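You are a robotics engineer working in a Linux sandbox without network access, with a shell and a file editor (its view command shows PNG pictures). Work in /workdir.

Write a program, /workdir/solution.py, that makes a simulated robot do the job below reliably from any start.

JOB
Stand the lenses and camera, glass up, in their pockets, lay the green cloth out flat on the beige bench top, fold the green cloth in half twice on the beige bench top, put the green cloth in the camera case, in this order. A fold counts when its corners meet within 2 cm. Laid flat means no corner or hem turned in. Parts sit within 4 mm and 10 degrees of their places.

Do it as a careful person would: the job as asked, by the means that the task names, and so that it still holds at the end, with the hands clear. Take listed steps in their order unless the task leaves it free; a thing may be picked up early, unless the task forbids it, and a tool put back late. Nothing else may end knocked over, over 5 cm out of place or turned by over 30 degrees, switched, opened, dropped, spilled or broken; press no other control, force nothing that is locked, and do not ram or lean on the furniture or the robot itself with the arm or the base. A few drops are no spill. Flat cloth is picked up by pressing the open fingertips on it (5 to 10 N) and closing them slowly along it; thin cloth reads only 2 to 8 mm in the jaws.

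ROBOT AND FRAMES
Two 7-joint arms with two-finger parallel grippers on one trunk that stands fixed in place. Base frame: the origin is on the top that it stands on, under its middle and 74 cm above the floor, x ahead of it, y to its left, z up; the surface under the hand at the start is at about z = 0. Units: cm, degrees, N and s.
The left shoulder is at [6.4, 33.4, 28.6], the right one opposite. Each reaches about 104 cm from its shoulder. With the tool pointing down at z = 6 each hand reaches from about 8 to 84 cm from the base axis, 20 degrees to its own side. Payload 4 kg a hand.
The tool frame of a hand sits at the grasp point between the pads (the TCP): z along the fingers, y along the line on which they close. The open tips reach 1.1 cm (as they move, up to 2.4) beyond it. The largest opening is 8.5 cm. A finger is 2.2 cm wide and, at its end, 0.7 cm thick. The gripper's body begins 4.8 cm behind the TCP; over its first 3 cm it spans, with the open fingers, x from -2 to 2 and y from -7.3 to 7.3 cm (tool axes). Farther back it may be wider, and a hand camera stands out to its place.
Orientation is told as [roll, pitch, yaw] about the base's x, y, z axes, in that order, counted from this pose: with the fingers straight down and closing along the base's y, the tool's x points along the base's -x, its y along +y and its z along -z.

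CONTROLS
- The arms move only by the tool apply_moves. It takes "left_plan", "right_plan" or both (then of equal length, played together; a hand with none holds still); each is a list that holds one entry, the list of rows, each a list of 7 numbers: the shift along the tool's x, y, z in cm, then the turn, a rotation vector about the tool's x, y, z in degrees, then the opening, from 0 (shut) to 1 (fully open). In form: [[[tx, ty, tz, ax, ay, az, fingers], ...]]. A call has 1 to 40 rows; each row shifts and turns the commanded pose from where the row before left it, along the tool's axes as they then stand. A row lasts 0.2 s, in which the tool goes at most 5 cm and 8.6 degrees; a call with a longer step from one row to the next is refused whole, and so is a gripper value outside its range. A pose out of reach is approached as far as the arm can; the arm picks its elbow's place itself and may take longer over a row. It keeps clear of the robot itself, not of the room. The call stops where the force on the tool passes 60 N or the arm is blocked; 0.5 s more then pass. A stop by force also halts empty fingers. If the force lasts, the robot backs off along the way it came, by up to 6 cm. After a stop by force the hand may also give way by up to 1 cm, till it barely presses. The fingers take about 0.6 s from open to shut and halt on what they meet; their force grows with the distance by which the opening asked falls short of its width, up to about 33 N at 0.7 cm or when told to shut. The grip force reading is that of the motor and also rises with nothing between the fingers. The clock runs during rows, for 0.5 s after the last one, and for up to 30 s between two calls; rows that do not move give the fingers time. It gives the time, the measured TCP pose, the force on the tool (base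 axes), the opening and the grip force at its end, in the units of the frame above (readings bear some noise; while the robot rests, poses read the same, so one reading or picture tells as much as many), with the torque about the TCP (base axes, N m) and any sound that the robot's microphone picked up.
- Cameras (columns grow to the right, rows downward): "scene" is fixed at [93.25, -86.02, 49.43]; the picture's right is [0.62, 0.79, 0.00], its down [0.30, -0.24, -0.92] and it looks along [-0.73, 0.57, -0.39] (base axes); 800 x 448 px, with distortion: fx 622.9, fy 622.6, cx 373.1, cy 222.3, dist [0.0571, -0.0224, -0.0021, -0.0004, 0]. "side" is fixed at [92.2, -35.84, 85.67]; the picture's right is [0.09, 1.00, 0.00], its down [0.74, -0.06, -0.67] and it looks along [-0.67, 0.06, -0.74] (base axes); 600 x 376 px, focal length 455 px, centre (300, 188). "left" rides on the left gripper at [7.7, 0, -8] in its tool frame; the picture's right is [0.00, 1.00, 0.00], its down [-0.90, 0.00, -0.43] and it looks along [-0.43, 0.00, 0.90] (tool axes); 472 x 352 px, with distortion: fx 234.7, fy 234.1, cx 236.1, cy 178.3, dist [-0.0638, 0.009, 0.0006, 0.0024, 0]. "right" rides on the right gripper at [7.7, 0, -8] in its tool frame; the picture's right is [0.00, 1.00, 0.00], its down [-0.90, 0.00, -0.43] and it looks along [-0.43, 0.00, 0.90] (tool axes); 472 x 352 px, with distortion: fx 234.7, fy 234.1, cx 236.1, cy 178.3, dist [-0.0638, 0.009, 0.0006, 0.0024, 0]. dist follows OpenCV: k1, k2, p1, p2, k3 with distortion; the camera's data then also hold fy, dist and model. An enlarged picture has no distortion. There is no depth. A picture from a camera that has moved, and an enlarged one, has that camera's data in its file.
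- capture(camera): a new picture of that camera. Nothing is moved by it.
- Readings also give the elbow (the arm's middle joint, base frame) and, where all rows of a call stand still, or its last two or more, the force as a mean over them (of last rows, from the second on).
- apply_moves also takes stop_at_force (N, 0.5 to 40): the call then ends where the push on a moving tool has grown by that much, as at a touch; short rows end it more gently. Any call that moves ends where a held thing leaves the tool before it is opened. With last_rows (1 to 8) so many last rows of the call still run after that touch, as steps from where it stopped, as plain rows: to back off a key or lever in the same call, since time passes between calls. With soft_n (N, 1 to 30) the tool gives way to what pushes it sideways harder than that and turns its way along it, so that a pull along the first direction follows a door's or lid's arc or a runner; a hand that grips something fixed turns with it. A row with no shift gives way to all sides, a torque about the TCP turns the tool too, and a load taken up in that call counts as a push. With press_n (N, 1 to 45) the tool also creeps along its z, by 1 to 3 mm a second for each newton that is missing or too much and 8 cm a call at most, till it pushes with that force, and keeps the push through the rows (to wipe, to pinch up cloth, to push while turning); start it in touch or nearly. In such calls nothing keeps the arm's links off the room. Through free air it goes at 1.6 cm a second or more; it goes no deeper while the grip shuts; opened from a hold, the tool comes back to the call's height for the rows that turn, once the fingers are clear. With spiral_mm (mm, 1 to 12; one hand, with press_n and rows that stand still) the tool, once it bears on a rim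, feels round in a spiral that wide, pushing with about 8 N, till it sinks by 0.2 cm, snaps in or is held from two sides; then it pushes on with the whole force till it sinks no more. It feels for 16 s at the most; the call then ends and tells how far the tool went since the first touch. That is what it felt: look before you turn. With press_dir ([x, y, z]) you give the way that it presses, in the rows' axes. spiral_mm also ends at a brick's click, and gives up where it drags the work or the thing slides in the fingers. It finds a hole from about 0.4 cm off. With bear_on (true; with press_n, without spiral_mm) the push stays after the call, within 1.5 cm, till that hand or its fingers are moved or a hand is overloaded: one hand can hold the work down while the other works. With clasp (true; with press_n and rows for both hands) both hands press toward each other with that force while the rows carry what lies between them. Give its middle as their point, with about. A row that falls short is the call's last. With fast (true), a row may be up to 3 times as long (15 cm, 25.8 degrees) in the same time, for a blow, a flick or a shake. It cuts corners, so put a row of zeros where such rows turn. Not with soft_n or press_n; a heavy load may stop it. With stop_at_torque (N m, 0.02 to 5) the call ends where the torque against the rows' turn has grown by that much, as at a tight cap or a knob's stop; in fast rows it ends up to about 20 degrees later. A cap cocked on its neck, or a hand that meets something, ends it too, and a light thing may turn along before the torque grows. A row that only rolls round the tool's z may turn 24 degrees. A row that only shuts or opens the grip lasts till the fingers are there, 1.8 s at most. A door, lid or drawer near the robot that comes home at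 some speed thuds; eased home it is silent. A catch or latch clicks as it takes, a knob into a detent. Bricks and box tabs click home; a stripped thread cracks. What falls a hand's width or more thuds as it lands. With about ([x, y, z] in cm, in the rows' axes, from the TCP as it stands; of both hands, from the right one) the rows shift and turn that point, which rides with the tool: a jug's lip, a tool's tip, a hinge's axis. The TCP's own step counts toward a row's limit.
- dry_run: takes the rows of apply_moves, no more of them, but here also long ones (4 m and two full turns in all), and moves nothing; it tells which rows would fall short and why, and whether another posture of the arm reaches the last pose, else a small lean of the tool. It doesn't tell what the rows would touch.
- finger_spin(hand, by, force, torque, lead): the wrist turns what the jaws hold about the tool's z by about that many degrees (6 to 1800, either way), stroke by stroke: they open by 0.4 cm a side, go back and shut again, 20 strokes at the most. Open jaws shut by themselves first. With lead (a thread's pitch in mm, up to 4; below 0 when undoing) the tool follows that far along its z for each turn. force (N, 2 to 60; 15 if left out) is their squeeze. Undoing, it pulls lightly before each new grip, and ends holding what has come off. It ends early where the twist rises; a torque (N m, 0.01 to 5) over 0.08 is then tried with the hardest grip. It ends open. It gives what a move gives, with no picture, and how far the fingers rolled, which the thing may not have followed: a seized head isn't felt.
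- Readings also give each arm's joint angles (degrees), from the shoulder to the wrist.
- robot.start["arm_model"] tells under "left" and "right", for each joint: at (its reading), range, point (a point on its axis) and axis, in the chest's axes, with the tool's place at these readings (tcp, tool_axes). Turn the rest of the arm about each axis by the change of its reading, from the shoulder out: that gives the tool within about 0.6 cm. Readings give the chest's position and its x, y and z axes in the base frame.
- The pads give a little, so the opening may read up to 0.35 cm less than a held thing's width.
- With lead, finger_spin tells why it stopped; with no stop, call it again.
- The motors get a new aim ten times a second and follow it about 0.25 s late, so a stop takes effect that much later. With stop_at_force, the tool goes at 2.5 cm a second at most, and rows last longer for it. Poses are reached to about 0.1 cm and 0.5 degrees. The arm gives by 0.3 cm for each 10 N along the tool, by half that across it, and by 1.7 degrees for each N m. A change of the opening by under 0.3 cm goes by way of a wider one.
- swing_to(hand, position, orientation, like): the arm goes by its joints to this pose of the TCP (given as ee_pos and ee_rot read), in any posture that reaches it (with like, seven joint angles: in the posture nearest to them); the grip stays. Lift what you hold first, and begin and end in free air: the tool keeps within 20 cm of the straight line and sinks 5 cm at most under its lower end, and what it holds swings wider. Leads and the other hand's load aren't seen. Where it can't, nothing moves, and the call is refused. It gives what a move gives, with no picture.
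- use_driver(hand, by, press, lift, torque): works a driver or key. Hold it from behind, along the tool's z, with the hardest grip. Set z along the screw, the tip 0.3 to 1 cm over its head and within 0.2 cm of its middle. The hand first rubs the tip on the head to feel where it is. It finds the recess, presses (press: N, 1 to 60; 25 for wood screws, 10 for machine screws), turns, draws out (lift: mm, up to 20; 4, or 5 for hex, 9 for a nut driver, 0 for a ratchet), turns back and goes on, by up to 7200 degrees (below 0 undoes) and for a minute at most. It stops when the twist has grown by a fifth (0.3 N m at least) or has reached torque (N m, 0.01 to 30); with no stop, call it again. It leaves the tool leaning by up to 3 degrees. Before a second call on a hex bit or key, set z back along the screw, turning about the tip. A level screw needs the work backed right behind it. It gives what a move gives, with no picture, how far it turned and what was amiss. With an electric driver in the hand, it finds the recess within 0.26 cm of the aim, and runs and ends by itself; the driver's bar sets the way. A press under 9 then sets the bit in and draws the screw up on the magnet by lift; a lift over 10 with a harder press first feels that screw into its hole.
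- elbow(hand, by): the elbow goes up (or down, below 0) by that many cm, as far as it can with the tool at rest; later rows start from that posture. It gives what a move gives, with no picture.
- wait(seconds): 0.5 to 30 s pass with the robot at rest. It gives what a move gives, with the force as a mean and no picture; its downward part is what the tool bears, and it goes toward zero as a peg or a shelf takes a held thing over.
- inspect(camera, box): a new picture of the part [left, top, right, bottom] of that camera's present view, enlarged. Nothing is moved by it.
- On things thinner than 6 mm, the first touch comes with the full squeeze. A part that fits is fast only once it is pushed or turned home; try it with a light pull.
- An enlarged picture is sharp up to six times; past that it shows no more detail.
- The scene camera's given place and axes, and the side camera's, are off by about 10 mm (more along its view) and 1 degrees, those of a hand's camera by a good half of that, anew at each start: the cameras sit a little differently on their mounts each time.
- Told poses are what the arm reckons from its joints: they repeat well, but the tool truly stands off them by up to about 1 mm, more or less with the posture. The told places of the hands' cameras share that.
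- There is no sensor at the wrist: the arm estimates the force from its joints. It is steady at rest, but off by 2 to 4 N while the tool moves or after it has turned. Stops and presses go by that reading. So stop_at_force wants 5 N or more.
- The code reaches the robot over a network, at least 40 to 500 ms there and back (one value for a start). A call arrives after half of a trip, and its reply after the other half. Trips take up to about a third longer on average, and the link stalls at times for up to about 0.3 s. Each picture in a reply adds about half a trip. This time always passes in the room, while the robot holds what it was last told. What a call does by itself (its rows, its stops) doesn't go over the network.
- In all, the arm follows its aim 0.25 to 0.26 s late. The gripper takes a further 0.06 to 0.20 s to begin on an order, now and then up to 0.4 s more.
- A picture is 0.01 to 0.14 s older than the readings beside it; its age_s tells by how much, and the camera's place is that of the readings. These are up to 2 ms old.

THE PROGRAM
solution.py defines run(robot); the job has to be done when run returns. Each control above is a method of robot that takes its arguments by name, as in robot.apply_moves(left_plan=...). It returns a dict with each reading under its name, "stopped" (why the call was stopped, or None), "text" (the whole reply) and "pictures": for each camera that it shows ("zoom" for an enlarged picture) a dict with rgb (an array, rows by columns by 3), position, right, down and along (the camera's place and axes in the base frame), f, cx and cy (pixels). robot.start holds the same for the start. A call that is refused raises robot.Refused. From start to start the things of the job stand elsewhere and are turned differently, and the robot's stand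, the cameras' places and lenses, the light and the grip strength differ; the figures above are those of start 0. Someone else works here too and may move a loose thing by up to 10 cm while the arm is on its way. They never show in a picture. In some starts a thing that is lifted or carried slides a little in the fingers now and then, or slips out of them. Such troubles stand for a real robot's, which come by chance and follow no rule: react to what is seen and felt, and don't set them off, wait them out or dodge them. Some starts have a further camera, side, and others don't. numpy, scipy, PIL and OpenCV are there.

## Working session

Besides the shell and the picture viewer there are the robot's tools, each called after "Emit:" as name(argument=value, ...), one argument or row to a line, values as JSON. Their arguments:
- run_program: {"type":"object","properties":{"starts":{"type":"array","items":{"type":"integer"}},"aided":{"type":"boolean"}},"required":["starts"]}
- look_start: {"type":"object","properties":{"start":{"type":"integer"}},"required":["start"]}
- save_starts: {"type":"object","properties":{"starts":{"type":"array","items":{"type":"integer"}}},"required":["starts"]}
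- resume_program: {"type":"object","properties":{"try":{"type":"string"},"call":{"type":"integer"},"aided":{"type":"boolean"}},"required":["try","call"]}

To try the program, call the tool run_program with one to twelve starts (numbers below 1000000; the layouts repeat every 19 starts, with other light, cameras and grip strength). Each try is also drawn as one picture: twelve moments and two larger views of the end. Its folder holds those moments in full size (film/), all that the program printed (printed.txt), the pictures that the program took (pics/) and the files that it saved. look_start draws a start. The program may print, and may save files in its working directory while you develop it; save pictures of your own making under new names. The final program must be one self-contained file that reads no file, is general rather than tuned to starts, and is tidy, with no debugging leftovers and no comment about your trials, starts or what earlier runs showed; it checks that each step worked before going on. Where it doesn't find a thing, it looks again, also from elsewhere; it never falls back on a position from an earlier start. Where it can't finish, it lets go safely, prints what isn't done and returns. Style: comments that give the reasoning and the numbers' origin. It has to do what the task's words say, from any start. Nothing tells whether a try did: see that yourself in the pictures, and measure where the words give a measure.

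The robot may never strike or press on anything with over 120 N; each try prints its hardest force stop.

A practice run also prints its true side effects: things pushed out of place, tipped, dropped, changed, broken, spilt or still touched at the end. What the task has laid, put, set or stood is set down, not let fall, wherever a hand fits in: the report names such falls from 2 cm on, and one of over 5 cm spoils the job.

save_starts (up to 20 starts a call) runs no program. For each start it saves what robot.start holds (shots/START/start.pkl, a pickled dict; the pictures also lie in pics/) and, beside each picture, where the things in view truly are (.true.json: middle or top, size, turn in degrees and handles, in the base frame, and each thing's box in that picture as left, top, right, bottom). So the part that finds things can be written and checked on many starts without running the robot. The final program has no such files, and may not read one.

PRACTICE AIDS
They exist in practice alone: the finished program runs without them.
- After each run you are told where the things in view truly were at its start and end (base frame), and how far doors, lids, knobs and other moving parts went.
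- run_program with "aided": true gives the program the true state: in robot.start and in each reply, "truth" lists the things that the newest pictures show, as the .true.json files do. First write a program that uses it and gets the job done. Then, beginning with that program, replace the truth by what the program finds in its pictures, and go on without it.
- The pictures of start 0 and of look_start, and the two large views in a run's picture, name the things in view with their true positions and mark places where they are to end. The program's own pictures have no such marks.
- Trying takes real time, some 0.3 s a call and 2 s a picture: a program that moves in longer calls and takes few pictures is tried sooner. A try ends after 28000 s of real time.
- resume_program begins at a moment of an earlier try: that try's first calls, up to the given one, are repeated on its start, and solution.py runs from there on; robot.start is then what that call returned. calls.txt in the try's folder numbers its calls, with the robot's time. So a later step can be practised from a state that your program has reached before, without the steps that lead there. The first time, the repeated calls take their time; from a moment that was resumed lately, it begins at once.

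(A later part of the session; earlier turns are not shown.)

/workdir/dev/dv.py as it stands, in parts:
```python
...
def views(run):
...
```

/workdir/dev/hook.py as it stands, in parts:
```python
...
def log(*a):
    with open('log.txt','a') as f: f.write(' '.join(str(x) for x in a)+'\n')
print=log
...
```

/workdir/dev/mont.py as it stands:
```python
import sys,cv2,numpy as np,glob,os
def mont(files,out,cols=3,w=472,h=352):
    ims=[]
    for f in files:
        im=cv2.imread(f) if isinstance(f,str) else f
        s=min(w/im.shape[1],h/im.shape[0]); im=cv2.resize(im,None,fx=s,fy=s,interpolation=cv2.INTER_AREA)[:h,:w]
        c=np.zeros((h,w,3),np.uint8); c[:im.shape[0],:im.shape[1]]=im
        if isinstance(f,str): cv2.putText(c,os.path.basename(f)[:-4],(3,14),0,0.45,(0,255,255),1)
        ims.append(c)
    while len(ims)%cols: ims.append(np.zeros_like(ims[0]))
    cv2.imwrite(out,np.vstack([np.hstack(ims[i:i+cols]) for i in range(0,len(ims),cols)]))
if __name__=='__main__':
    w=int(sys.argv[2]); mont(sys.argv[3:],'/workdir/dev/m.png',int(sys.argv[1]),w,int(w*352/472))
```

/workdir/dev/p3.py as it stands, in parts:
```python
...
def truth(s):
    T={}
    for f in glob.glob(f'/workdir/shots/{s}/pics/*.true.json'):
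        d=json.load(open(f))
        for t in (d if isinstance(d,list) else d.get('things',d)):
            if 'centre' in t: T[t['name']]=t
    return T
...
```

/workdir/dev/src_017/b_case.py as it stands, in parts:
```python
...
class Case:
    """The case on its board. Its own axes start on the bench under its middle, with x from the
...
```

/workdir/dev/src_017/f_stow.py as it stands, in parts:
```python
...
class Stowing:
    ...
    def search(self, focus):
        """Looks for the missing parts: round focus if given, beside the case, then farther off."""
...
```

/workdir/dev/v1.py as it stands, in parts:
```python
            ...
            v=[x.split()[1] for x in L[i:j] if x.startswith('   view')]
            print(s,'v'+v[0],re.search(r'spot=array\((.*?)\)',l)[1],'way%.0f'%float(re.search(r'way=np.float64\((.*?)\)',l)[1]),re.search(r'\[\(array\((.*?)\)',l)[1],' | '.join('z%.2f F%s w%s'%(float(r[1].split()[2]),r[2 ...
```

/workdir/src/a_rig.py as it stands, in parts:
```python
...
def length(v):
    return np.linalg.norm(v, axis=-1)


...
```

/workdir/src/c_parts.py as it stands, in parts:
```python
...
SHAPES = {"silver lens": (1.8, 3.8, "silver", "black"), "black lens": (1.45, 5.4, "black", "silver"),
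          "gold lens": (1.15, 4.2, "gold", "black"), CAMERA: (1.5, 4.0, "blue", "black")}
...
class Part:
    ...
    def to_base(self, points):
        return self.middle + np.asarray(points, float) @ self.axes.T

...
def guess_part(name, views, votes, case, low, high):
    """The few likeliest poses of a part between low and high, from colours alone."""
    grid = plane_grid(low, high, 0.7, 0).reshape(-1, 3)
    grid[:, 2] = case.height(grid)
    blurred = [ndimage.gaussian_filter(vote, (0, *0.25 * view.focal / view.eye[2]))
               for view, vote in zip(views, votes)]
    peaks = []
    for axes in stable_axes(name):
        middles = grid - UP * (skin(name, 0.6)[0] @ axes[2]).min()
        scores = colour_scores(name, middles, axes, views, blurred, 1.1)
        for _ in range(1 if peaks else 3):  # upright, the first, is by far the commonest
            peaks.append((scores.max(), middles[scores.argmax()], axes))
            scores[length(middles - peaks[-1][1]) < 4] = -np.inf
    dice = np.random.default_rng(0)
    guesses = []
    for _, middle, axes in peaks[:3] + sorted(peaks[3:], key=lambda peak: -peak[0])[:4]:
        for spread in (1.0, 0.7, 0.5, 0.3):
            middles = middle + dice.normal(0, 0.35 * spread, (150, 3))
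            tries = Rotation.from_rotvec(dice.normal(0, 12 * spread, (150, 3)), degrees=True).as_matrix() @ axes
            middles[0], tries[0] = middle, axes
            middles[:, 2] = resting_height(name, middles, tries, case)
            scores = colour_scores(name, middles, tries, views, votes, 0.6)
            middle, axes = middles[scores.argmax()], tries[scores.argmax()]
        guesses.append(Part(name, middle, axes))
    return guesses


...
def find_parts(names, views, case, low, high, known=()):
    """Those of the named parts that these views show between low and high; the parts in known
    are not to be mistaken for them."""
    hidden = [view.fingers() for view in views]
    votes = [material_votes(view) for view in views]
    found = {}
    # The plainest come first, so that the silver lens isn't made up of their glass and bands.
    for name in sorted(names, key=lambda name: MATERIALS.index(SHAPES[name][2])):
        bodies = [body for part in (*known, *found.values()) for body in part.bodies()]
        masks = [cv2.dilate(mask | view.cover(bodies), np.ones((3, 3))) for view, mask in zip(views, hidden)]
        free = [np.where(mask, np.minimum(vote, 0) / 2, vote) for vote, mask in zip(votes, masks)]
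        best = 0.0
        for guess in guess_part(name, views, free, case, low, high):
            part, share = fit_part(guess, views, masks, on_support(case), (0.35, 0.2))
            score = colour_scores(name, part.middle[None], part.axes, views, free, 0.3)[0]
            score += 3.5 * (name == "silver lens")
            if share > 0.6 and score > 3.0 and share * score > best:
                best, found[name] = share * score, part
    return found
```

```bash
cd /workdir; python3 - <<'E'
p='src/c_parts.py'; s=open(p).read()
s=s.replace('''            score += 3.5 * (name == "silver lens")
            if share > 0.6 and score > 3.0 and share * score > best:''','''            if share > 0.55 and score > (0.4 if name == "silver lens" else 3.0) and share * score > best:''')
s=s.replace("peaks[:3] + sorted(peaks[3:], key=lambda peak: -peak[0])[:4]","peaks[:3] + sorted(peaks, key=lambda peak: -peak[0])[:5]")
open(p,'w').write(s)
E
cd dev; cat > p6.py <<'E'
from dv import *
import re
from multiprocessing import Pool
def job(d):
    run=os.path.basename(d); V=views(run); L=open(d+'/log.txt').read().split('\n'); ns=[]; out=[]; k=0
    for l in L:
        if l.startswith('calibrated left'): case=Case(*map(float,re.search(r'\[(.*?)\]',l)[1].split()))
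        if l.startswith('   view'): ns.append(int(l.split()[1]))
        if l.startswith('found'):
            k+=1
            vs=[V[n] for n in ns[-3:]]; spot=case.to_base([*((4, 22), (2, 0), (0, 42), (2, -25), (-14, 15))[k-1],2]); low,high=(max(spot[0]-26,8),spot[1]-20),(58,spot[1]+20)
            f=find_parts(SHAPES,vs,case,low,high)
            out.append(f'{run} {k} '+' | '.join('%s d%.1f t%.0f'%(n[:4],length(f[n].middle-vs[-1].truth[n]['centre']),f[n].tilt) if n in f else 'NONE' for n in SHAPES))
        if l.startswith('shift') or k==5: break
    return '\n'.join(out)
ds=[d for a in sys.argv[1:] for d in sorted(glob.glob('/workdir/runs/'+a))]
for o in Pool(2).imap(job,ds): print(o)
E
OMP_NUM_THREADS=1 python3 p6.py '018_start*' '010_start*'; grep -h "^CLOTH" -A1 ../runs/018_start*/log.txt | grep -B1 "^SURVEY \(halve\|quarter\)" | grep -v "^--" | paste - - | sed 's/.*\]\] \([0-9.]*\) \([0-9.]*\).*SURVEY \([a-z]*\).*/\3 \1/' | sort | awk '{a[$1]=a[$1]" "$2} END{for(k in a)print k,a[k]}'
```

```text
018_start62 1 silv d0.1 t4 | blac d0.0 t0 | gold d0.1 t0 | blue d0.1 t1
018_start62 2 silv d0.1 t3 | blac d0.1 t0 | gold d0.1 t1 | NONE
018_start62 3 NONE | NONE | NONE | blue d0.1 t2
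018_start62 4 NONE | NONE | NONE | NONE
018_start62 5 NONE | blac d0.0 t0 | NONE | blue d0.2 t12
018_start63 1 silv d0.0 t1 | blac d0.1 t89 | gold d0.1 t90 | blue d0.1 t1
018_start64 1 silv d0.1 t2 | blac d0.2 t0 | gold d0.2 t1 | blue d0.1 t1
018_start65 1 silv d0.1 t21 | blac d0.0 t0 | gold d0.1 t1 | blue d0.1 t89
018_start66 1 silv d0.1 t2 | blac d0.2 t89 | gold d0.2 t1 | blue d0.1 t14
018_start67 1 silv d0.1 t20 | blac d0.0 t0 | gold d0.1 t1 | blue d0.1 t13
018_start68 1 silv d0.2 t7 | blac d0.1 t0 | gold d0.1 t1 | blue d0.1 t2
018_start68 2 silv d0.2 t5 | blac d0.1 t0 | gold d0.1 t1 | NONE
018_start69 1 silv d0.0 t2 | blac d0.1 t0 | gold d0.1 t0 | blue d0.1 t14
018_start70 1 silv d0.2 t19 | blac d0.1 t0 | gold d0.1 t2 | blue d0.2 t1
018_start71 1 silv d0.1 t3 | blac d0.1 t0 | gold d0.1 t1 | blue d0.1 t1
018_start72 1 silv d0.1 t91 | blac d0.1 t91 | gold d0.0 t0 | blue d0.0 t1
018_start73 1 silv d0.1 t1 | blac d0.1 t1 | gold d0.1 t0 | blue d0.1 t1
010_start13 1 silv d0.3 t19 | blac d0.3 t0 | gold d0.3 t2 | blue d0.1 t1
010_start22 1 silv d0.3 t11 | blac d0.0 t0 | gold d0.1 t1 | blue d0.1 t19
010_start23 1 silv d0.3 t21 | blac d0.1 t0 | gold d0.1 t91 | blue d0.1 t5
010_start25 1 silv d0.1 t3 | blac d0.1 t89 | gold d0.2 t91 | blue d0.1 t3
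010_start26 1 silv d0.1 t1 | blac d0.1 t0 | gold d0.2 t0 | blue d0.0 t1
010_start26 2 NONE | blac d0.0 t0 | gold d0.1 t1 | blue d0.1 t1
010_start27 1 silv d0.1 t21 | blac d0.0 t0 | gold d0.1 t1 | blue d0.1 t89
010_start28 1 silv d0.2 t1 | blac d0.1 t89 | gold d0.1 t0 | blue d0.2 t14
010_start29 1 silv d0.1 t19 | blac d0.0 t0 | gold d0.1 t1 | blue d0.1 t12
010_start31 1 silv d0.0 t2 | blac d0.1 t0 | gold d0.1 t0 | blue d0.1 t15
010_start33 1 silv d0.0 t1 | blac d0.1 t0 | gold d0.1 t1 | blue d0.1 t1
010_start34 1 silv d0.2 t91 | blac d0.1 t90 | gold d0.1 t0 | blue d0.1 t1
010_start37 1 silv d0.2 t5 | blac d0.1 t90 | gold d0.1 t1 | blue d0.1 t2
halve  0.8 0.9 0.9 0.9 1.1 1.1 1.2 1.2 1.3 1.3 1.3 1.3 1.3 1.4 1.5 1.6 1.8 2.9
quarter  1.6 1.6 1.6 1.6 1.6 1.7 1.8 1.8 1.9 2.0 2.0 2.1 2.2 2.4 2.6 3.3 3.5 3.5
```

```bash
cd /workdir; f(){ awk -v a="$2" -v b="$3" 'NR>=a&&NR<=b' runs/018_start$1/log.txt | sed 's/np.float64//g; s/array//g; s/ el\[[^]]*\]//g' | cut -c1-200; }; n=$(grep -n "stopped in row 20" runs/018_start64/log.txt | head -1 | cut -d: -f1); f 64 $((n-5)) $((n+24)); echo; n=$(grep -n "stopped in row 24" runs/018_start65/log.txt | head -1 | cut -d: -f1); f 65 $((n-4)) $((n+5)); echo;  n=$(grep -n "cloth has slipped" runs/018_start69/log.txt | head -1 | cut -d: -f1); f 69 $((n-19)) $((n+1))
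```

```text
   #319 720s/1887 apply r [ 46.86 -41.05   3.29] F[ 0.  1. -0.] w0.15 g30 
pinch right 0.15 30.5 [ 46.77 -41.03   0.89]
   #320 726s/1915 apply l [ 61.5  -18.22  39.18] F[ 1. -2. -2.] w0.09 g30 r [ 61.96 -51.58  39.65] F[-0. -1. -2.] w0.15 g30 
   #321 727s/1919 apply r [ 62.22 -51.12  39.51] F[ 0. -1.  1.] w0.15 g30 
stretched 31.3592681271877
   #322 731s/1944 apply l [ 38.06 -19.13   6.31] F[ 0. -1. -0.] w0.00 g25 r [ 38.28 -50.33   6.43] F[3. 3. 0.] w0.15 g30 stopped in row 20 (left hand): the held thing left the tool; the commanded pose
Looking again: stopped in row 20 (left hand): the held thing left the tool; the commanded pose is now the measured one.
   #323 733s/1949 apply l [38.34 -8.96 12.34] F[ 1. -1. -0.] w4.00 g0 
   #324 737s/1964 apply r [ 31.97 -50.28   5.36] F[1. 2. 1.] w0.15 g30 
   #325 739s/1969 apply r [ 31.97 -50.3    5.4 ] F[1. 2. 1.] w4.03 g0 
   #326 741s/1972 apply r [ 29.46 -50.27  14.42] F[ 0.  3. -0.] w4.03 g0 
   #327 744s/1976 apply l [39.96 15.09 29.92] F[ 1. -2. -0.] w8.53 g0 
   #328 749s/1981 apply r [ 44.55 -35.06  36.85] F[-1.  2. -0.] w8.53 g0 
   view 78 right #329
   #330 752s/1985 apply r [ 40.92 -47.73  36.98] F[-2.  3.  1.] w8.53 g0 
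   view 79 right #331
CLOTH [[53.0, -64.4, -11.9], [30.2, -50.7, 0.8], [52.9, -25.3, 0.1], [58.4, -50.0, -20.0]] 0.8 0.59 
SURVEY shake_out -> 0 miss 40.9 area 713 gaps [1.   1.61 0.64 0.4 ] sides [36.56 32.71  0.24 39.35] wav 6.38 [[53.8, -24.7], [28.2, -50.8], [58.3, -63.6], [58.1, -63.8]]
take {'right': Pinch(spot=([ 54.19, -53.19,   0.  ]), way=(270.5510821682382), opening=3.2, at_edge=False, drop=0.0, route=())} 0.7855621074423297 [(([ 0., -0.,  0.]), -179.4489178317618)]
   #332 756s/1991 apply r [ 54.2  -53.17   7.29] F[-0.  2.  1.] w3.19 g0 
   view 80 right #333
shift_in [ 0.4  0.1 -0. ] 13.44 197.84
   #334 758s/1995 apply r [ 54.58 -53.04   3.07] F[1. 3. 2.] w3.19 g0 
   #335 760s/1999 apply r [ 54.73 -53.12   2.39] F[-2.  4. 12.] w3.25 g1 
   #336 767s/2023 apply r [ 54.82 -53.13   2.48] F[1. 1. 9.] w0.15 g0 
regrip 0.15 0.3
   #337 769s/2030 apply r [ 54.78 -53.08   2.47] F[1. 2. 8.] w0.00 g24 
   #338 770s/2035 apply r [ 54.62 -53.05   3.3 ] F[ 0.  3. -1.] w0.00 g24 
pinch right 0.0 23.8 [ 54.62 -53.06   0.9 ]
   #339 772s/2039 apply r [ 54.58 -53.13   3.02] F[1. 3. 1.] w3.19 g0 

   #472 1042s/2695 apply r [44.36 25.94  3.83] F[ 2. -5.  7.] w3.20 g0  stops so far: 2, the hardest at 60 N
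   #473 1045s/2711 apply r [44.37 25.97  3.9 ] F[ 3. -4.  7.] w0.07 g22  stops so far: 2, the hardest at 60 N
   #474 1046s/2715 apply r [44.29 25.84  4.54] F[ 2. -2. -2.] w0.07 g21  stops so far: 2, the hardest at 60 N
pinch right 0.07 21.4 [44.29 25.83  2.14]
   #475 1051s/2750 apply r [ 54.58 -24.31  50.98] F[ 4. -2. -4.] w0.00 g18 stopped in row 24 (right hand): the held thing left the tool; the commanded pose is now the measured one stops so far: 2, the
Looking again: stopped in row 24 (right hand): the held thing left the tool; the commanded pose is now the measured one.
   #476 1054s/2760 apply l [39.98 53.9  29.96] F[0. 1. 0.] w8.51 g0  stops so far: 2, the hardest at 60 N
   #477 1058s/2764 apply r [33.38 21.89 36.92] F[ 3. -3. -1.] w8.48 g0  stops so far: 2, the hardest at 60 N
   view 104 right #478
   #479 1062s/2769 apply l [40.01 27.48 30.08] F[0. 2. 2.] w8.51 g0  stops so far: 2, the hardest at 60 N

   #358 766s/2073 apply r [ 35.08 -46.59  36.73] F[ 2.  2. -1.] w8.51 g0  stops so far: 2
   view 85 right #359
CLOTH [[19.9, -19.1, 0.1], [20.0, -51.0, 0.1], [53.0, -56.4, 1.2], [19.4, -51.0, 1.4]] 1.9 0.5 
SURVEY shake_out -> 0 miss 49.9 area 615 gaps [0.05 0.11 0.48 0.58] sides [ 0.06 49.24  0.1  49.35] wav 22.83 [[21.2, -18.9], [21.3, -18.9], [53.1, -56.5], [53.1, -56.6]]
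take {'right': Pinch(spot=([ 42.81, -49.24,   0.  ]), way=(308.68965677928816), opening=3.2, at_edge=False, drop=0.0, route=())} 1.4177953284948301 [(([ 0., -0.,  0.]), -141.31034322071184)]
   #360 771s/2079 apply r [ 42.9  -49.15   7.3 ] F[1. 1. 0.] w3.19 g0  stops so far: 2
   view 86 right #361
shift_in [ 0.   0.1 -0. ] 1.5699999 208.13
   #362 772s/2082 apply r [ 42.81 -49.15   3.07] F[ 1.  1. -0.] w3.19 g0  stops so far: 2
   #363 774s/2087 apply r [ 42.84 -49.13   2.46] F[0. 0. 7.] w3.25 g1  stops so far: 2
   #364 777s/2104 apply r [ 42.86 -49.18   2.53] F[-0.  0.  8.] w0.00 g24  stops so far: 2
   #365 778s/2110 apply r [ 42.76 -49.21   3.42] F[ 2.  0. -2.] w0.00 g23  stops so far: 2
pinch right 0.0 23.2 [ 42.78 -49.22   1.02]
   #366 779s/2115 apply r [ 42.85 -49.05   2.98] F[ 2.  1. -0.] w3.19 g0  stops so far: 2
   #367 781s/2124 apply r [ 42.9  -49.1    2.46] F[1. 2. 8.] w3.19 g1  stops so far: 2
   #368 784s/2147 apply r [ 43.   -49.11   2.52] F[1. 1. 9.] w0.08 g29  stops so far: 2
   #369 785s/2154 apply r [ 42.83 -49.14   3.42] F[ 2.  1. -0.] w0.08 g28  stops so far: 2
pinch right 0.08 28.2 [ 42.82 -49.14   1.02]
   #370 790s/2184 apply r [ 67.39 -24.14  50.12] F[ 1.  1. -1.] w0.03 g28  stops so far: 2
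Looking again: the cloth has slipped out.
   #371 795s/2196 apply r [ 35.14 -46.49  36.71] F[ 3. -0. -1.] w8.51 g0  stops so far: 2
```

```bash
cd /workdir && wc -l src/*.py && cat src/a_rig.py
```

```text
   413 src/a_rig.py
   210 src/b_case.py
   259 src/c_parts.py
   120 src/d_clothsee.py
   195 src/e_scene.py
   258 src/f_stow.py
   156 src/g_pinch.py
   306 src/h_cloth.py
    36 src/i_main.py
  1953 total
import collections
import functools
import itertools

import cv2
import numpy as np
from scipy import ndimage
from scipy.spatial.transform import Rotation

HANDS = ("left", "right")
SIDE = {"left": 1.0, "right": -1.0}
OTHER = {"left": "right", "right": "left"}
UP = np.array([0.0, 0.0, 1.0])
DOWN = np.diag([-1.0, 1.0, -1.0])  # the tool's axes at roll = pitch = yaw = 0


class Trouble(Exception):
    """A step did not work; whoever catches it looks again and retries."""


# ---------------------------------------------------------------- geometry

def unit(v):
    v = np.asarray(v, float)
    return v / np.maximum(np.linalg.norm(v, axis=-1, keepdims=True), 1e-9)


def length(v):
    return np.linalg.norm(v, axis=-1)


def at_height(p, z):
    return np.array([p[0], p[1], z], float)


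def heading(degrees):
    return np.array([np.cos(np.radians(degrees)), np.sin(np.radians(degrees)), 0.0])


def bearing(v):
    return float(np.degrees(np.arctan2(v[1], v[0])))


def wrap(degrees):
    return (degrees + 180.0) % 360.0 - 180.0


def turn(axis, degrees):
    return cv2.Rodrigues(unit(axis) * np.radians(degrees))[0]


def turn_between(a, b):
    """Rotation vector (degrees, in a's axes) that takes the axes a to the axes b."""
    return Rotation.from_matrix(a.T @ b).as_rotvec(degrees=True)


def tool_axes(yaw, lean=0.0, toward=0.0):
    """Fingers down at that yaw, then leant so that they point toward a bearing."""
    return turn(heading(toward - 90), lean) @ turn(UP, yaw) @ DOWN


def lean_and_yaw(axes):
    """Undoes tool_axes: the lean as a rotation vector, and the yaw, in degrees."""
    lean = unit(np.cross(-UP, axes[:, 2])) * np.degrees(np.arccos(np.clip(-axes[2, 2], -1, 1)))
    return lean, bearing(-(turn(lean, -length(lean)) @ axes)[:, 0])


# ---------------------------------------------------------------- the arms

# From arm_model: shoulder to elbow, elbow to wrist, wrist to TCP.
UPPER_ARM, FOREARM, WRIST = 42.1, 31.4, 30.95


def shoulder(hand):
    return np.array([6.0, 33.0 * SIDE[hand], 28.6])


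def posture(hand, p, axes):
    """Joint angles for a tool pose with the elbow straight up, or None if out of reach."""
    d = p - WRIST * axes[:, 2] - shoulder(hand)
    cos_elbow = (d @ d - UPPER_ARM ** 2 - FOREARM ** 2) / (2 * UPPER_ARM * FOREARM)
    if abs(cos_elbow) > 1:
        return None
    elbow = np.arccos(cos_elbow)
    swing = np.arctan2(d[1], d[0])
    lift = np.arctan2(np.hypot(d[0], d[1]), d[2]) - np.arctan2(
        FOREARM * np.sin(elbow), UPPER_ARM + FOREARM * cos_elbow)
    ca, sa, cb, sb = np.cos(swing), np.sin(swing), np.cos(lift + elbow), np.sin(lift + elbow)
    m = np.array([[ca * cb, sa * cb, -sb], [-sa, ca, 0], [ca * sb, sa * sb, cb]]) @ axes
    s = SIDE[hand]
    return np.degrees([-s * swing, lift, 0.0, elbow, s * np.arctan2(m[1, 2], m[0, 2]),
                       np.arccos(np.clip(m[2, 2], -1, 1)), s * np.arctan2(-m[2, 1], m[2, 0])])


def easy_yaw(hand, p):
    """The yaw that leaves the last joint in the middle of its range."""
    return bearing(np.asarray(p, float) - shoulder(hand)) + 180.0


def strain(hand, p, axes, bent_back=False):
    """Under 1 the pose is comfortable. Beyond, a joint nears its end, and the arm answers
    that by throwing its elbow out, as far as the walls behind and beside the bench. The wrist is
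    bent_back if the tool got there by tipping outward in the arm's own plane."""
    q = posture(hand, p, axes)
    if q is None:
        return 9.0
    if bent_back:
        q[4:] = 0, 61, 0  # as good as mid-range
    # Two arms' radii and the camera on the wrist want 19 cm from the other arm's column.
    gap = min(length((at - shoulder(OTHER[hand]))[:2]) for at in (p - WRIST * axes[:, 2],
                                                                  p - WRIST / 2 * axes[:, 2]))
    return max(abs(q[0]) / 95, (45 - q[1]) / 50, abs(q[3] - 80) / 58, abs(q[4]) / 110,
               abs(q[5] - 61) / 49, abs(q[6]) / 122, 1 + (19 - gap) / 20)


def between(hand, start, end, shares):
    """Poses on the straight way between two, turning the way round the last joint allows."""
    leans, yaws = [], []
    for p, axes in (start[:2], end[:2]):
        lean, yaw = lean_and_yaw(axes)
        middle = easy_yaw(hand, p - WRIST * axes[:, 2])
        leans.append(lean)
        yaws.append(middle + wrap(yaw - middle))
    poses = []
    for share in shares:
        lean = leans[0] + share * (leans[1] - leans[0])
        yaw = yaws[0] + share * (yaws[1] - yaws[0])
        poses.append((start[0] + share * (end[0] - start[0]),
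                      turn(lean, length(lean)) @ turn(UP, yaw) @ DOWN))
    return poses


def tip_reach(opening):
    """How far the tips stand beyond the TCP: they swing on 5.7 cm links, from 1.1 to 2.4 cm."""
    return np.sqrt(5.7 ** 2 - (opening / 2 - 0.55) ** 2) - 3.27


def easy_pose(hand, tip, wanted, toward=None):
    """The pose with the shut fingertips at tip, leant from the wanted axes as little as
    comfortable reach allows: toward that bearing or back, else in the arm's own plane."""
    if toward is None:
        toward = bearing(tip - shoulder(hand))
    best = None
    for lean in np.arange(-55, 56, 2.5):
        axes = turn(heading(toward - 90), lean) @ wanted
        p = tip - tip_reach(0) * axes[:, 2]
        cost = max(strain(hand, p, axes), 0.92) + abs(lean) / 400
        if best is None or cost < best[0]:
            best = cost, p, axes
    return best[1:]


@functools.lru_cache(None)
def hand_skin(opening):
    """Points on the pads, the fingers' backs and the balls of hand_balls, in the tool's axes."""
    middles, radii = hand_balls(np.zeros(3), np.eye(3), opening)
    spokes = unit(np.array(list(np.ndindex(3, 3, 3))) - 1)
    fingers = [(x * wide, s * (opening / 2 + out), tip_reach(opening) - back - more)
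               for wide, out, back in ((1.1, 0, 0), (1.1, 0.75, 0), (0.8, 1.5, 0.8))
               for x in (-1, 0, 1) for s in (-1, 1) for more in (0, 1.5, 3)]
    return np.vstack([fingers, *(middles[:, None] + radii[:, None, None] * spokes)])


def hand_balls(p, axes, opening):
    """Middles and radii of balls that cover the hand behind its pads: links, knuckles, camera,
    the two boxes on the wrist, the body and the wrist joint."""
    balls = np.array([ball for s in (-1, 1) for ball in (
        (0, s * (opening / 2 + 1.3), tip_reach(opening) - 5.4, 1.9), (0, s * 5.2, -7.0, 2.1),
        (6.5, s * 3.0, -15.0, 2.3))] + [
        (8.2, 0, -9.3, 2.3), (-4.8, 0, -11.0, 2.2), (0, 0, -10.0, 4.0), (0, 0, -16.0, 4.3),
        (0, 0, -23.0, 4.5), (0, 0, -WRIST, 6.0)])
    return p + balls[:, :3] @ axes.T, balls[:, 3]


def arm_balls(hand, p, axes, opening):
    """hand_balls and more of them along the arm. The robot keeps its links' axes 11 cm apart."""
    middles, radii = hand_balls(p, axes, opening)
    q = posture(hand, p, axes)
    if q is None:
        return middles, radii
    elbow = shoulder(hand) + UPPER_ARM * turn(heading(90 - SIDE[hand] * q[0]), q[1]) @ UP
    links = np.vstack([np.linspace(shoulder(hand), elbow, 10), np.linspace(elbow, middles[-1], 7)])
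    return np.vstack([middles, links]), np.r_[radii, np.full(len(links), 5.5)]


# ---------------------------------------------------------------- pictures

# A hand camera's place, and its right, down and along as columns, in the tool's axes.
CAMERA_PLACE = np.array([7.7, 0.0, -8.0])
CAMERA_AXES = turn([0, 1, 0], -25.45) @ turn(UP, 90)


class View:
    """A hand camera's picture. mount is that camera's error (shift in cm, turn in degrees, both
    in its own axes); all its views share the array, so calibrating corrects the older ones too."""

    def __init__(self, picture, mount, tool, opening):
        self.tool, self.opening = tool, opening
        self.rgb = np.ascontiguousarray(picture["rgb"])
        # For ratios of brightness; the 12 drowns the grain in the dark.
        self.smooth = cv2.GaussianBlur(self.rgb.astype(np.float32), (0, 0), 0.7) + 12
        self.mount = mount
        # Counted from the told pose of the tool, so that its error cancels when the tool goes there.
        self.told_eye = tool[0] + tool[1] @ CAMERA_PLACE
        self.told_axes = tool[1] @ CAMERA_AXES
        self.focal = np.array([picture["f"], picture.get("fy", picture["f"])], float)
        self.centre = np.array([picture["cx"], picture["cy"]]) - 0.5  # to count from a pixel's middle
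        self.dist = np.array(picture.get("dist", np.zeros(5)), float)
        self.size = np.array(self.rgb.shape[1::-1])

    @property
    def eye(self):
        return self.told_eye + self.told_axes @ self.mount[:3]

    @property
    def axes(self):
        return self.told_axes @ turn(self.mount[3:], length(self.mount[3:]))

    def pixels(self, points):
        local = (np.asarray(points, float) - self.eye) @ self.axes
        xy = local[..., :2] / np.maximum(local[..., 2:], 1e-3)
        if self.dist.any():
            k1, k2, p1, p2, _ = self.dist
            x, y = xy[..., 0], xy[..., 1]
            r = np.minimum(x * x + y * y, 2.5)  # the polynomial folds back outside the picture
            gain = 1 + k1 * r + k2 * r * r
            xy = np.stack([x * gain + 2 * p1 * x * y + p2 * (r + 2 * x * x),
                           y * gain + 2 * p2 * x * y + p1 * (r + 2 * y * y)], axis=-1)
        return xy * self.focal + self.centre

    def rays(self, pixels):
        xy = (np.asarray(pixels, float).reshape(-1, 1, 2) - self.centre) / self.focal
        xy = cv2.undistortPoints(xy, np.eye(3), self.dist).reshape(-1, 2)
        return unit(np.c_[xy, np.ones(len(xy))] @ self.axes.T)

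    def on_plane(self, pixels, z):
        rays = self.rays(pixels)
        return self.eye + rays * ((z - self.eye[2]) / rays[:, 2:])

    def inside(self, pixels):
        return np.all((pixels >= 0) & (pixels <= self.size - 1), axis=-1)

    def bench_colour(self):
        """The colour of the pale things in the picture, mostly bench; it tells the colour cast."""
        total = self.smooth.sum(axis=2)
        pale = (np.ptp(self.smooth, axis=2) < 0.085 * total) & (total > np.percentile(total, 60))
        return np.median(self.smooth[pale], axis=0) if pale.sum() > 500 else np.full(3, total.mean() / 2.5)

    def cover(self, bodies):
        """A mask of the pixels that these convex bodies, each given by points, cover."""
        mask = np.zeros(self.rgb.shape[:2], np.uint8)
        for points in bodies:
            hull = cv2.convexHull(np.clip(self.pixels(points), -2e4, 2e4).round().astype(np.int32))
            cv2.fillConvexPoly(mask, hull, 1)
        return mask

    def fingers(self):
        """A mask of the hand's own pads and links, with 0.1 cm to spare."""
        p, axes = self.tool
        gap, tip = self.opening / 2, tip_reach(self.opening) - 0.28  # as the pads show in pictures
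        return self.cover(p + box_points(middle, half) @ axes.T for s in (-1, 1) for middle, half in (
            ((0, s * (gap + 0.4), tip - 1.9), (1.2, 0.5, 2.0)),
            ((0, s * (gap + 1.1), tip - 2.6), (0.9, 0.6, 2.2)),
            ((0, s * (gap + 1.6), tip - 6.2), (2.0, 1.8, 2.4))))

    def pad_outline(self):
        """Points and tangents on the three edges of each pad that stand against the background."""
        p, axes = self.tool
        gap, tip = self.opening / 2, tip_reach(self.opening) - 0.28
        edges = np.array([[(1.1, gap + 0.55, tip), (1.1, gap + 0.15, tip)],
                          [(0.55, gap - 0.04, tip), (-0.65, gap - 0.04, tip)],
                          [(-1.1, gap + 0.03, tip - 0.9), (-1.1, gap + 0.03, tip - 3.0)]])
        points = [np.linspace(a, b, 10) for s in (-1, 1) for a, b in edges * (1, s, 1)]
        tangents = [-s * unit(b - a) for s in (-1, 1) for a, b in edges * (1, s, 1)]
        return p + np.vstack(points) @ axes.T, np.repeat(tangents, 10, axis=0) @ axes.T


# ---------------------------------------------------------------- the robot

FULL_OPENING = 8.5
ROW_SECONDS = 0.2


class Rig:
    """Moves in the base frame and pictures, on top of the robot's own calls."""

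    def __init__(self, robot):
        self.robot = robot
        self.state = dict(robot.start)
        self.opening = {hand: min(self.width(hand), FULL_OPENING) for hand in HANDS}
        self.mount = {hand: np.zeros(6) for hand in HANDS}
        self.first_view = {hand: View(robot.start["pictures"][hand], self.mount[hand],
                                      self.pose(hand), self.width(hand)) for hand in HANDS}

    def call(self, name, **arguments):
        try:
            reply = getattr(self.robot, name)(**arguments)
        except self.robot.Refused as refusal:
            raise Trouble(f"{name} was refused: {refusal}") from None
        self.state.update(reply)
        return reply

    def pose(self, hand):
        told = Rotation.from_euler("xyz", self.state[hand + "_ee_rot"], degrees=True)
        return np.array(self.state[hand + "_ee_pos"], float), told.as_matrix() @ DOWN

    def width(self, hand):
        return float(self.state[hand + "_width"])

    def squeeze(self, hand):
        return float(self.state[hand + "_gripper_force"])

    def force(self, hand):
        return np.array(self.state[hand + "_force"], float)

    def move(self, paths, speed=20.0, rest=0, **options):
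        """Takes each hand named in paths through its list of (position, axes) or (position, axes,
        opening in cm), the hands in step, at up to speed cm/s. Tells why it stopped, or None."""
        now = {hand: (*self.pose(hand), self.opening[hand]) for hand in paths}
        rows = {hand: [] for hand in paths}
        for goals in zip(*paths.values()):
            goals = {hand: (*goal, now[hand][2])[:3] for hand, goal in zip(paths, goals)}
            count = 1
            for hand, goal in goals.items():
                way = between(hand, now[hand], goal, np.linspace(0, 1, 5))
                degrees = 4 * max(length(turn_between(a[1], b[1])) for a, b in zip(way, way[1:]))
                count = max(count, degrees / 8.0,  # a row may turn 8.6 degrees
                            length(goal[0] - now[hand][0]) / (speed * ROW_SECONDS),
                            abs(goal[2] - now[hand][2]) / (speed * ROW_SECONDS))
            count = int(np.ceil(count))
            shares = np.arange(1, count + 1) / count
            for hand, goal in goals.items():
                p, axes, opening = now[hand]
                for share, (next_p, next_axes) in zip(shares, between(hand, now[hand], goal, shares)):
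                    fingers = np.clip((opening + share * (goal[2] - opening)) / FULL_OPENING, 0, 1)
                    row = [*(axes.T @ (next_p - p)), *turn_between(axes, next_axes), fingers]
                    rows[hand].append([float(value) for value in row])
                    p, axes = next_p, next_axes
                now[hand] = goal
        for hand in paths:
            rows[hand] += [[0.0] * 6 + rows[hand][-1][6:]] * rest
            self.opening[hand] = now[hand][2]
        for first in range(0, len(rows[hand]), 40):
            plans = {hand + "_plan": [rows[hand][first:first + 40]] for hand in paths}
            stopped = self.call("apply_moves", **plans, **options)["stopped"]
            if stopped:
                return stopped
        return None

    def glide(self, paths, **options):
        """A move on which nothing should be met or lost."""
        stopped = self.move(paths, **options)
        if stopped:
            raise Trouble(stopped)
        for hand, path in paths.items():  # the robot holds an arm back from the other without a word
            p, axes = self.pose(hand)
            if length(p - path[-1][0]) > 1.0 or length(turn_between(axes, path[-1][1])) > 5:
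                raise Trouble(f"the {hand} hand fell short of its aim")

    def swing(self, hand, p, axes):
        angles = Rotation.from_matrix(axes @ DOWN).as_euler("xyz", degrees=True)
        self.call("swing_to", hand=hand, position=p.tolist(), orientation=angles.tolist(),
                  like=posture(hand, p, axes).tolist())

    def raise_elbow(self, hand):
        """Rows let the elbow drift sideways, toward the walls; this puts it back on top."""
        q = posture(hand, *self.pose(hand))
        if q is not None:
            top = shoulder(hand)[2] + UPPER_ARM * np.cos(np.radians(q[1]))
            sag = top - self.state[hand + "_elbow"][2]
            if sag > 1.0:
                self.call("elbow", hand=hand, by=float(sag + 1.0))

    def look(self, hand, points=None):
        """A picture from that hand: the whole, or enlarged on these points."""
        p, axes = self.pose(hand)
        if points is None:
            picture = self.call("capture", camera=hand)["pictures"][hand]
        else:
            # The camera rides on the tool, so its first picture tells where a point of the
            # tool's frame shows.
            first = self.first_view[hand]
            pixels = first.pixels((np.asarray(points) - p) @ axes @ first.tool[1].T + first.tool[0])
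            half = np.clip((np.ptp(pixels, axis=0) / first.size).max(), 1 / 6, 1) * first.size / 2
            middle = np.clip((pixels.min(axis=0) + pixels.max(axis=0)) / 2, half, first.size - half)
            box = [int(round(v)) for v in (*(middle - half), *(middle + half))]
            picture = self.call("inspect", camera=hand, box=box)["pictures"]["zoom"]
        return View(picture, self.mount[hand], (p, axes), self.width(hand))


def viewpoint(hand, target, distance, slant=0.0, toward=0.0, twist=0.0):
    """A comfortable tool pose whose camera sees target from that distance, as nearly as may be
    along a line slanted toward a bearing and with the last joint twisted that far."""
    best = None
    wanted = tool_axes(0, slant, toward)[:, 2]
    outward = heading(bearing(target - shoulder(hand)))
    for give in np.linspace(-0.9, 0.9, 13):
        sight = unit(wanted + give * outward)
        for less in (1.0, 0.7, 0.4, 0.0):
            axes = tool_axes(easy_yaw(hand, target - (distance + 20) * sight) + less * twist,
                             np.degrees(np.arccos(-sight[2])), bearing(sight))
            # The part of the picture above the fingers has its middle 18 degrees off the tool's z.
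            axes = axes @ turn([0, 1, 0], 18)
            p = target - distance * sight - axes @ CAMERA_PLACE
            cost = 20 * max(strain(hand, p, axes) - 0.95, 0) + abs(give) + 0.5 * (1 - less)
            if best is None or cost < best[0]:
                best = cost, p, axes
    return best[1:]


def box_points(middle, half):
    signs = np.array([[x, y, z] for x in (-1, 1) for y in (-1, 1) for z in (-1, 1)])
    return np.asarray(middle) + signs * half
```

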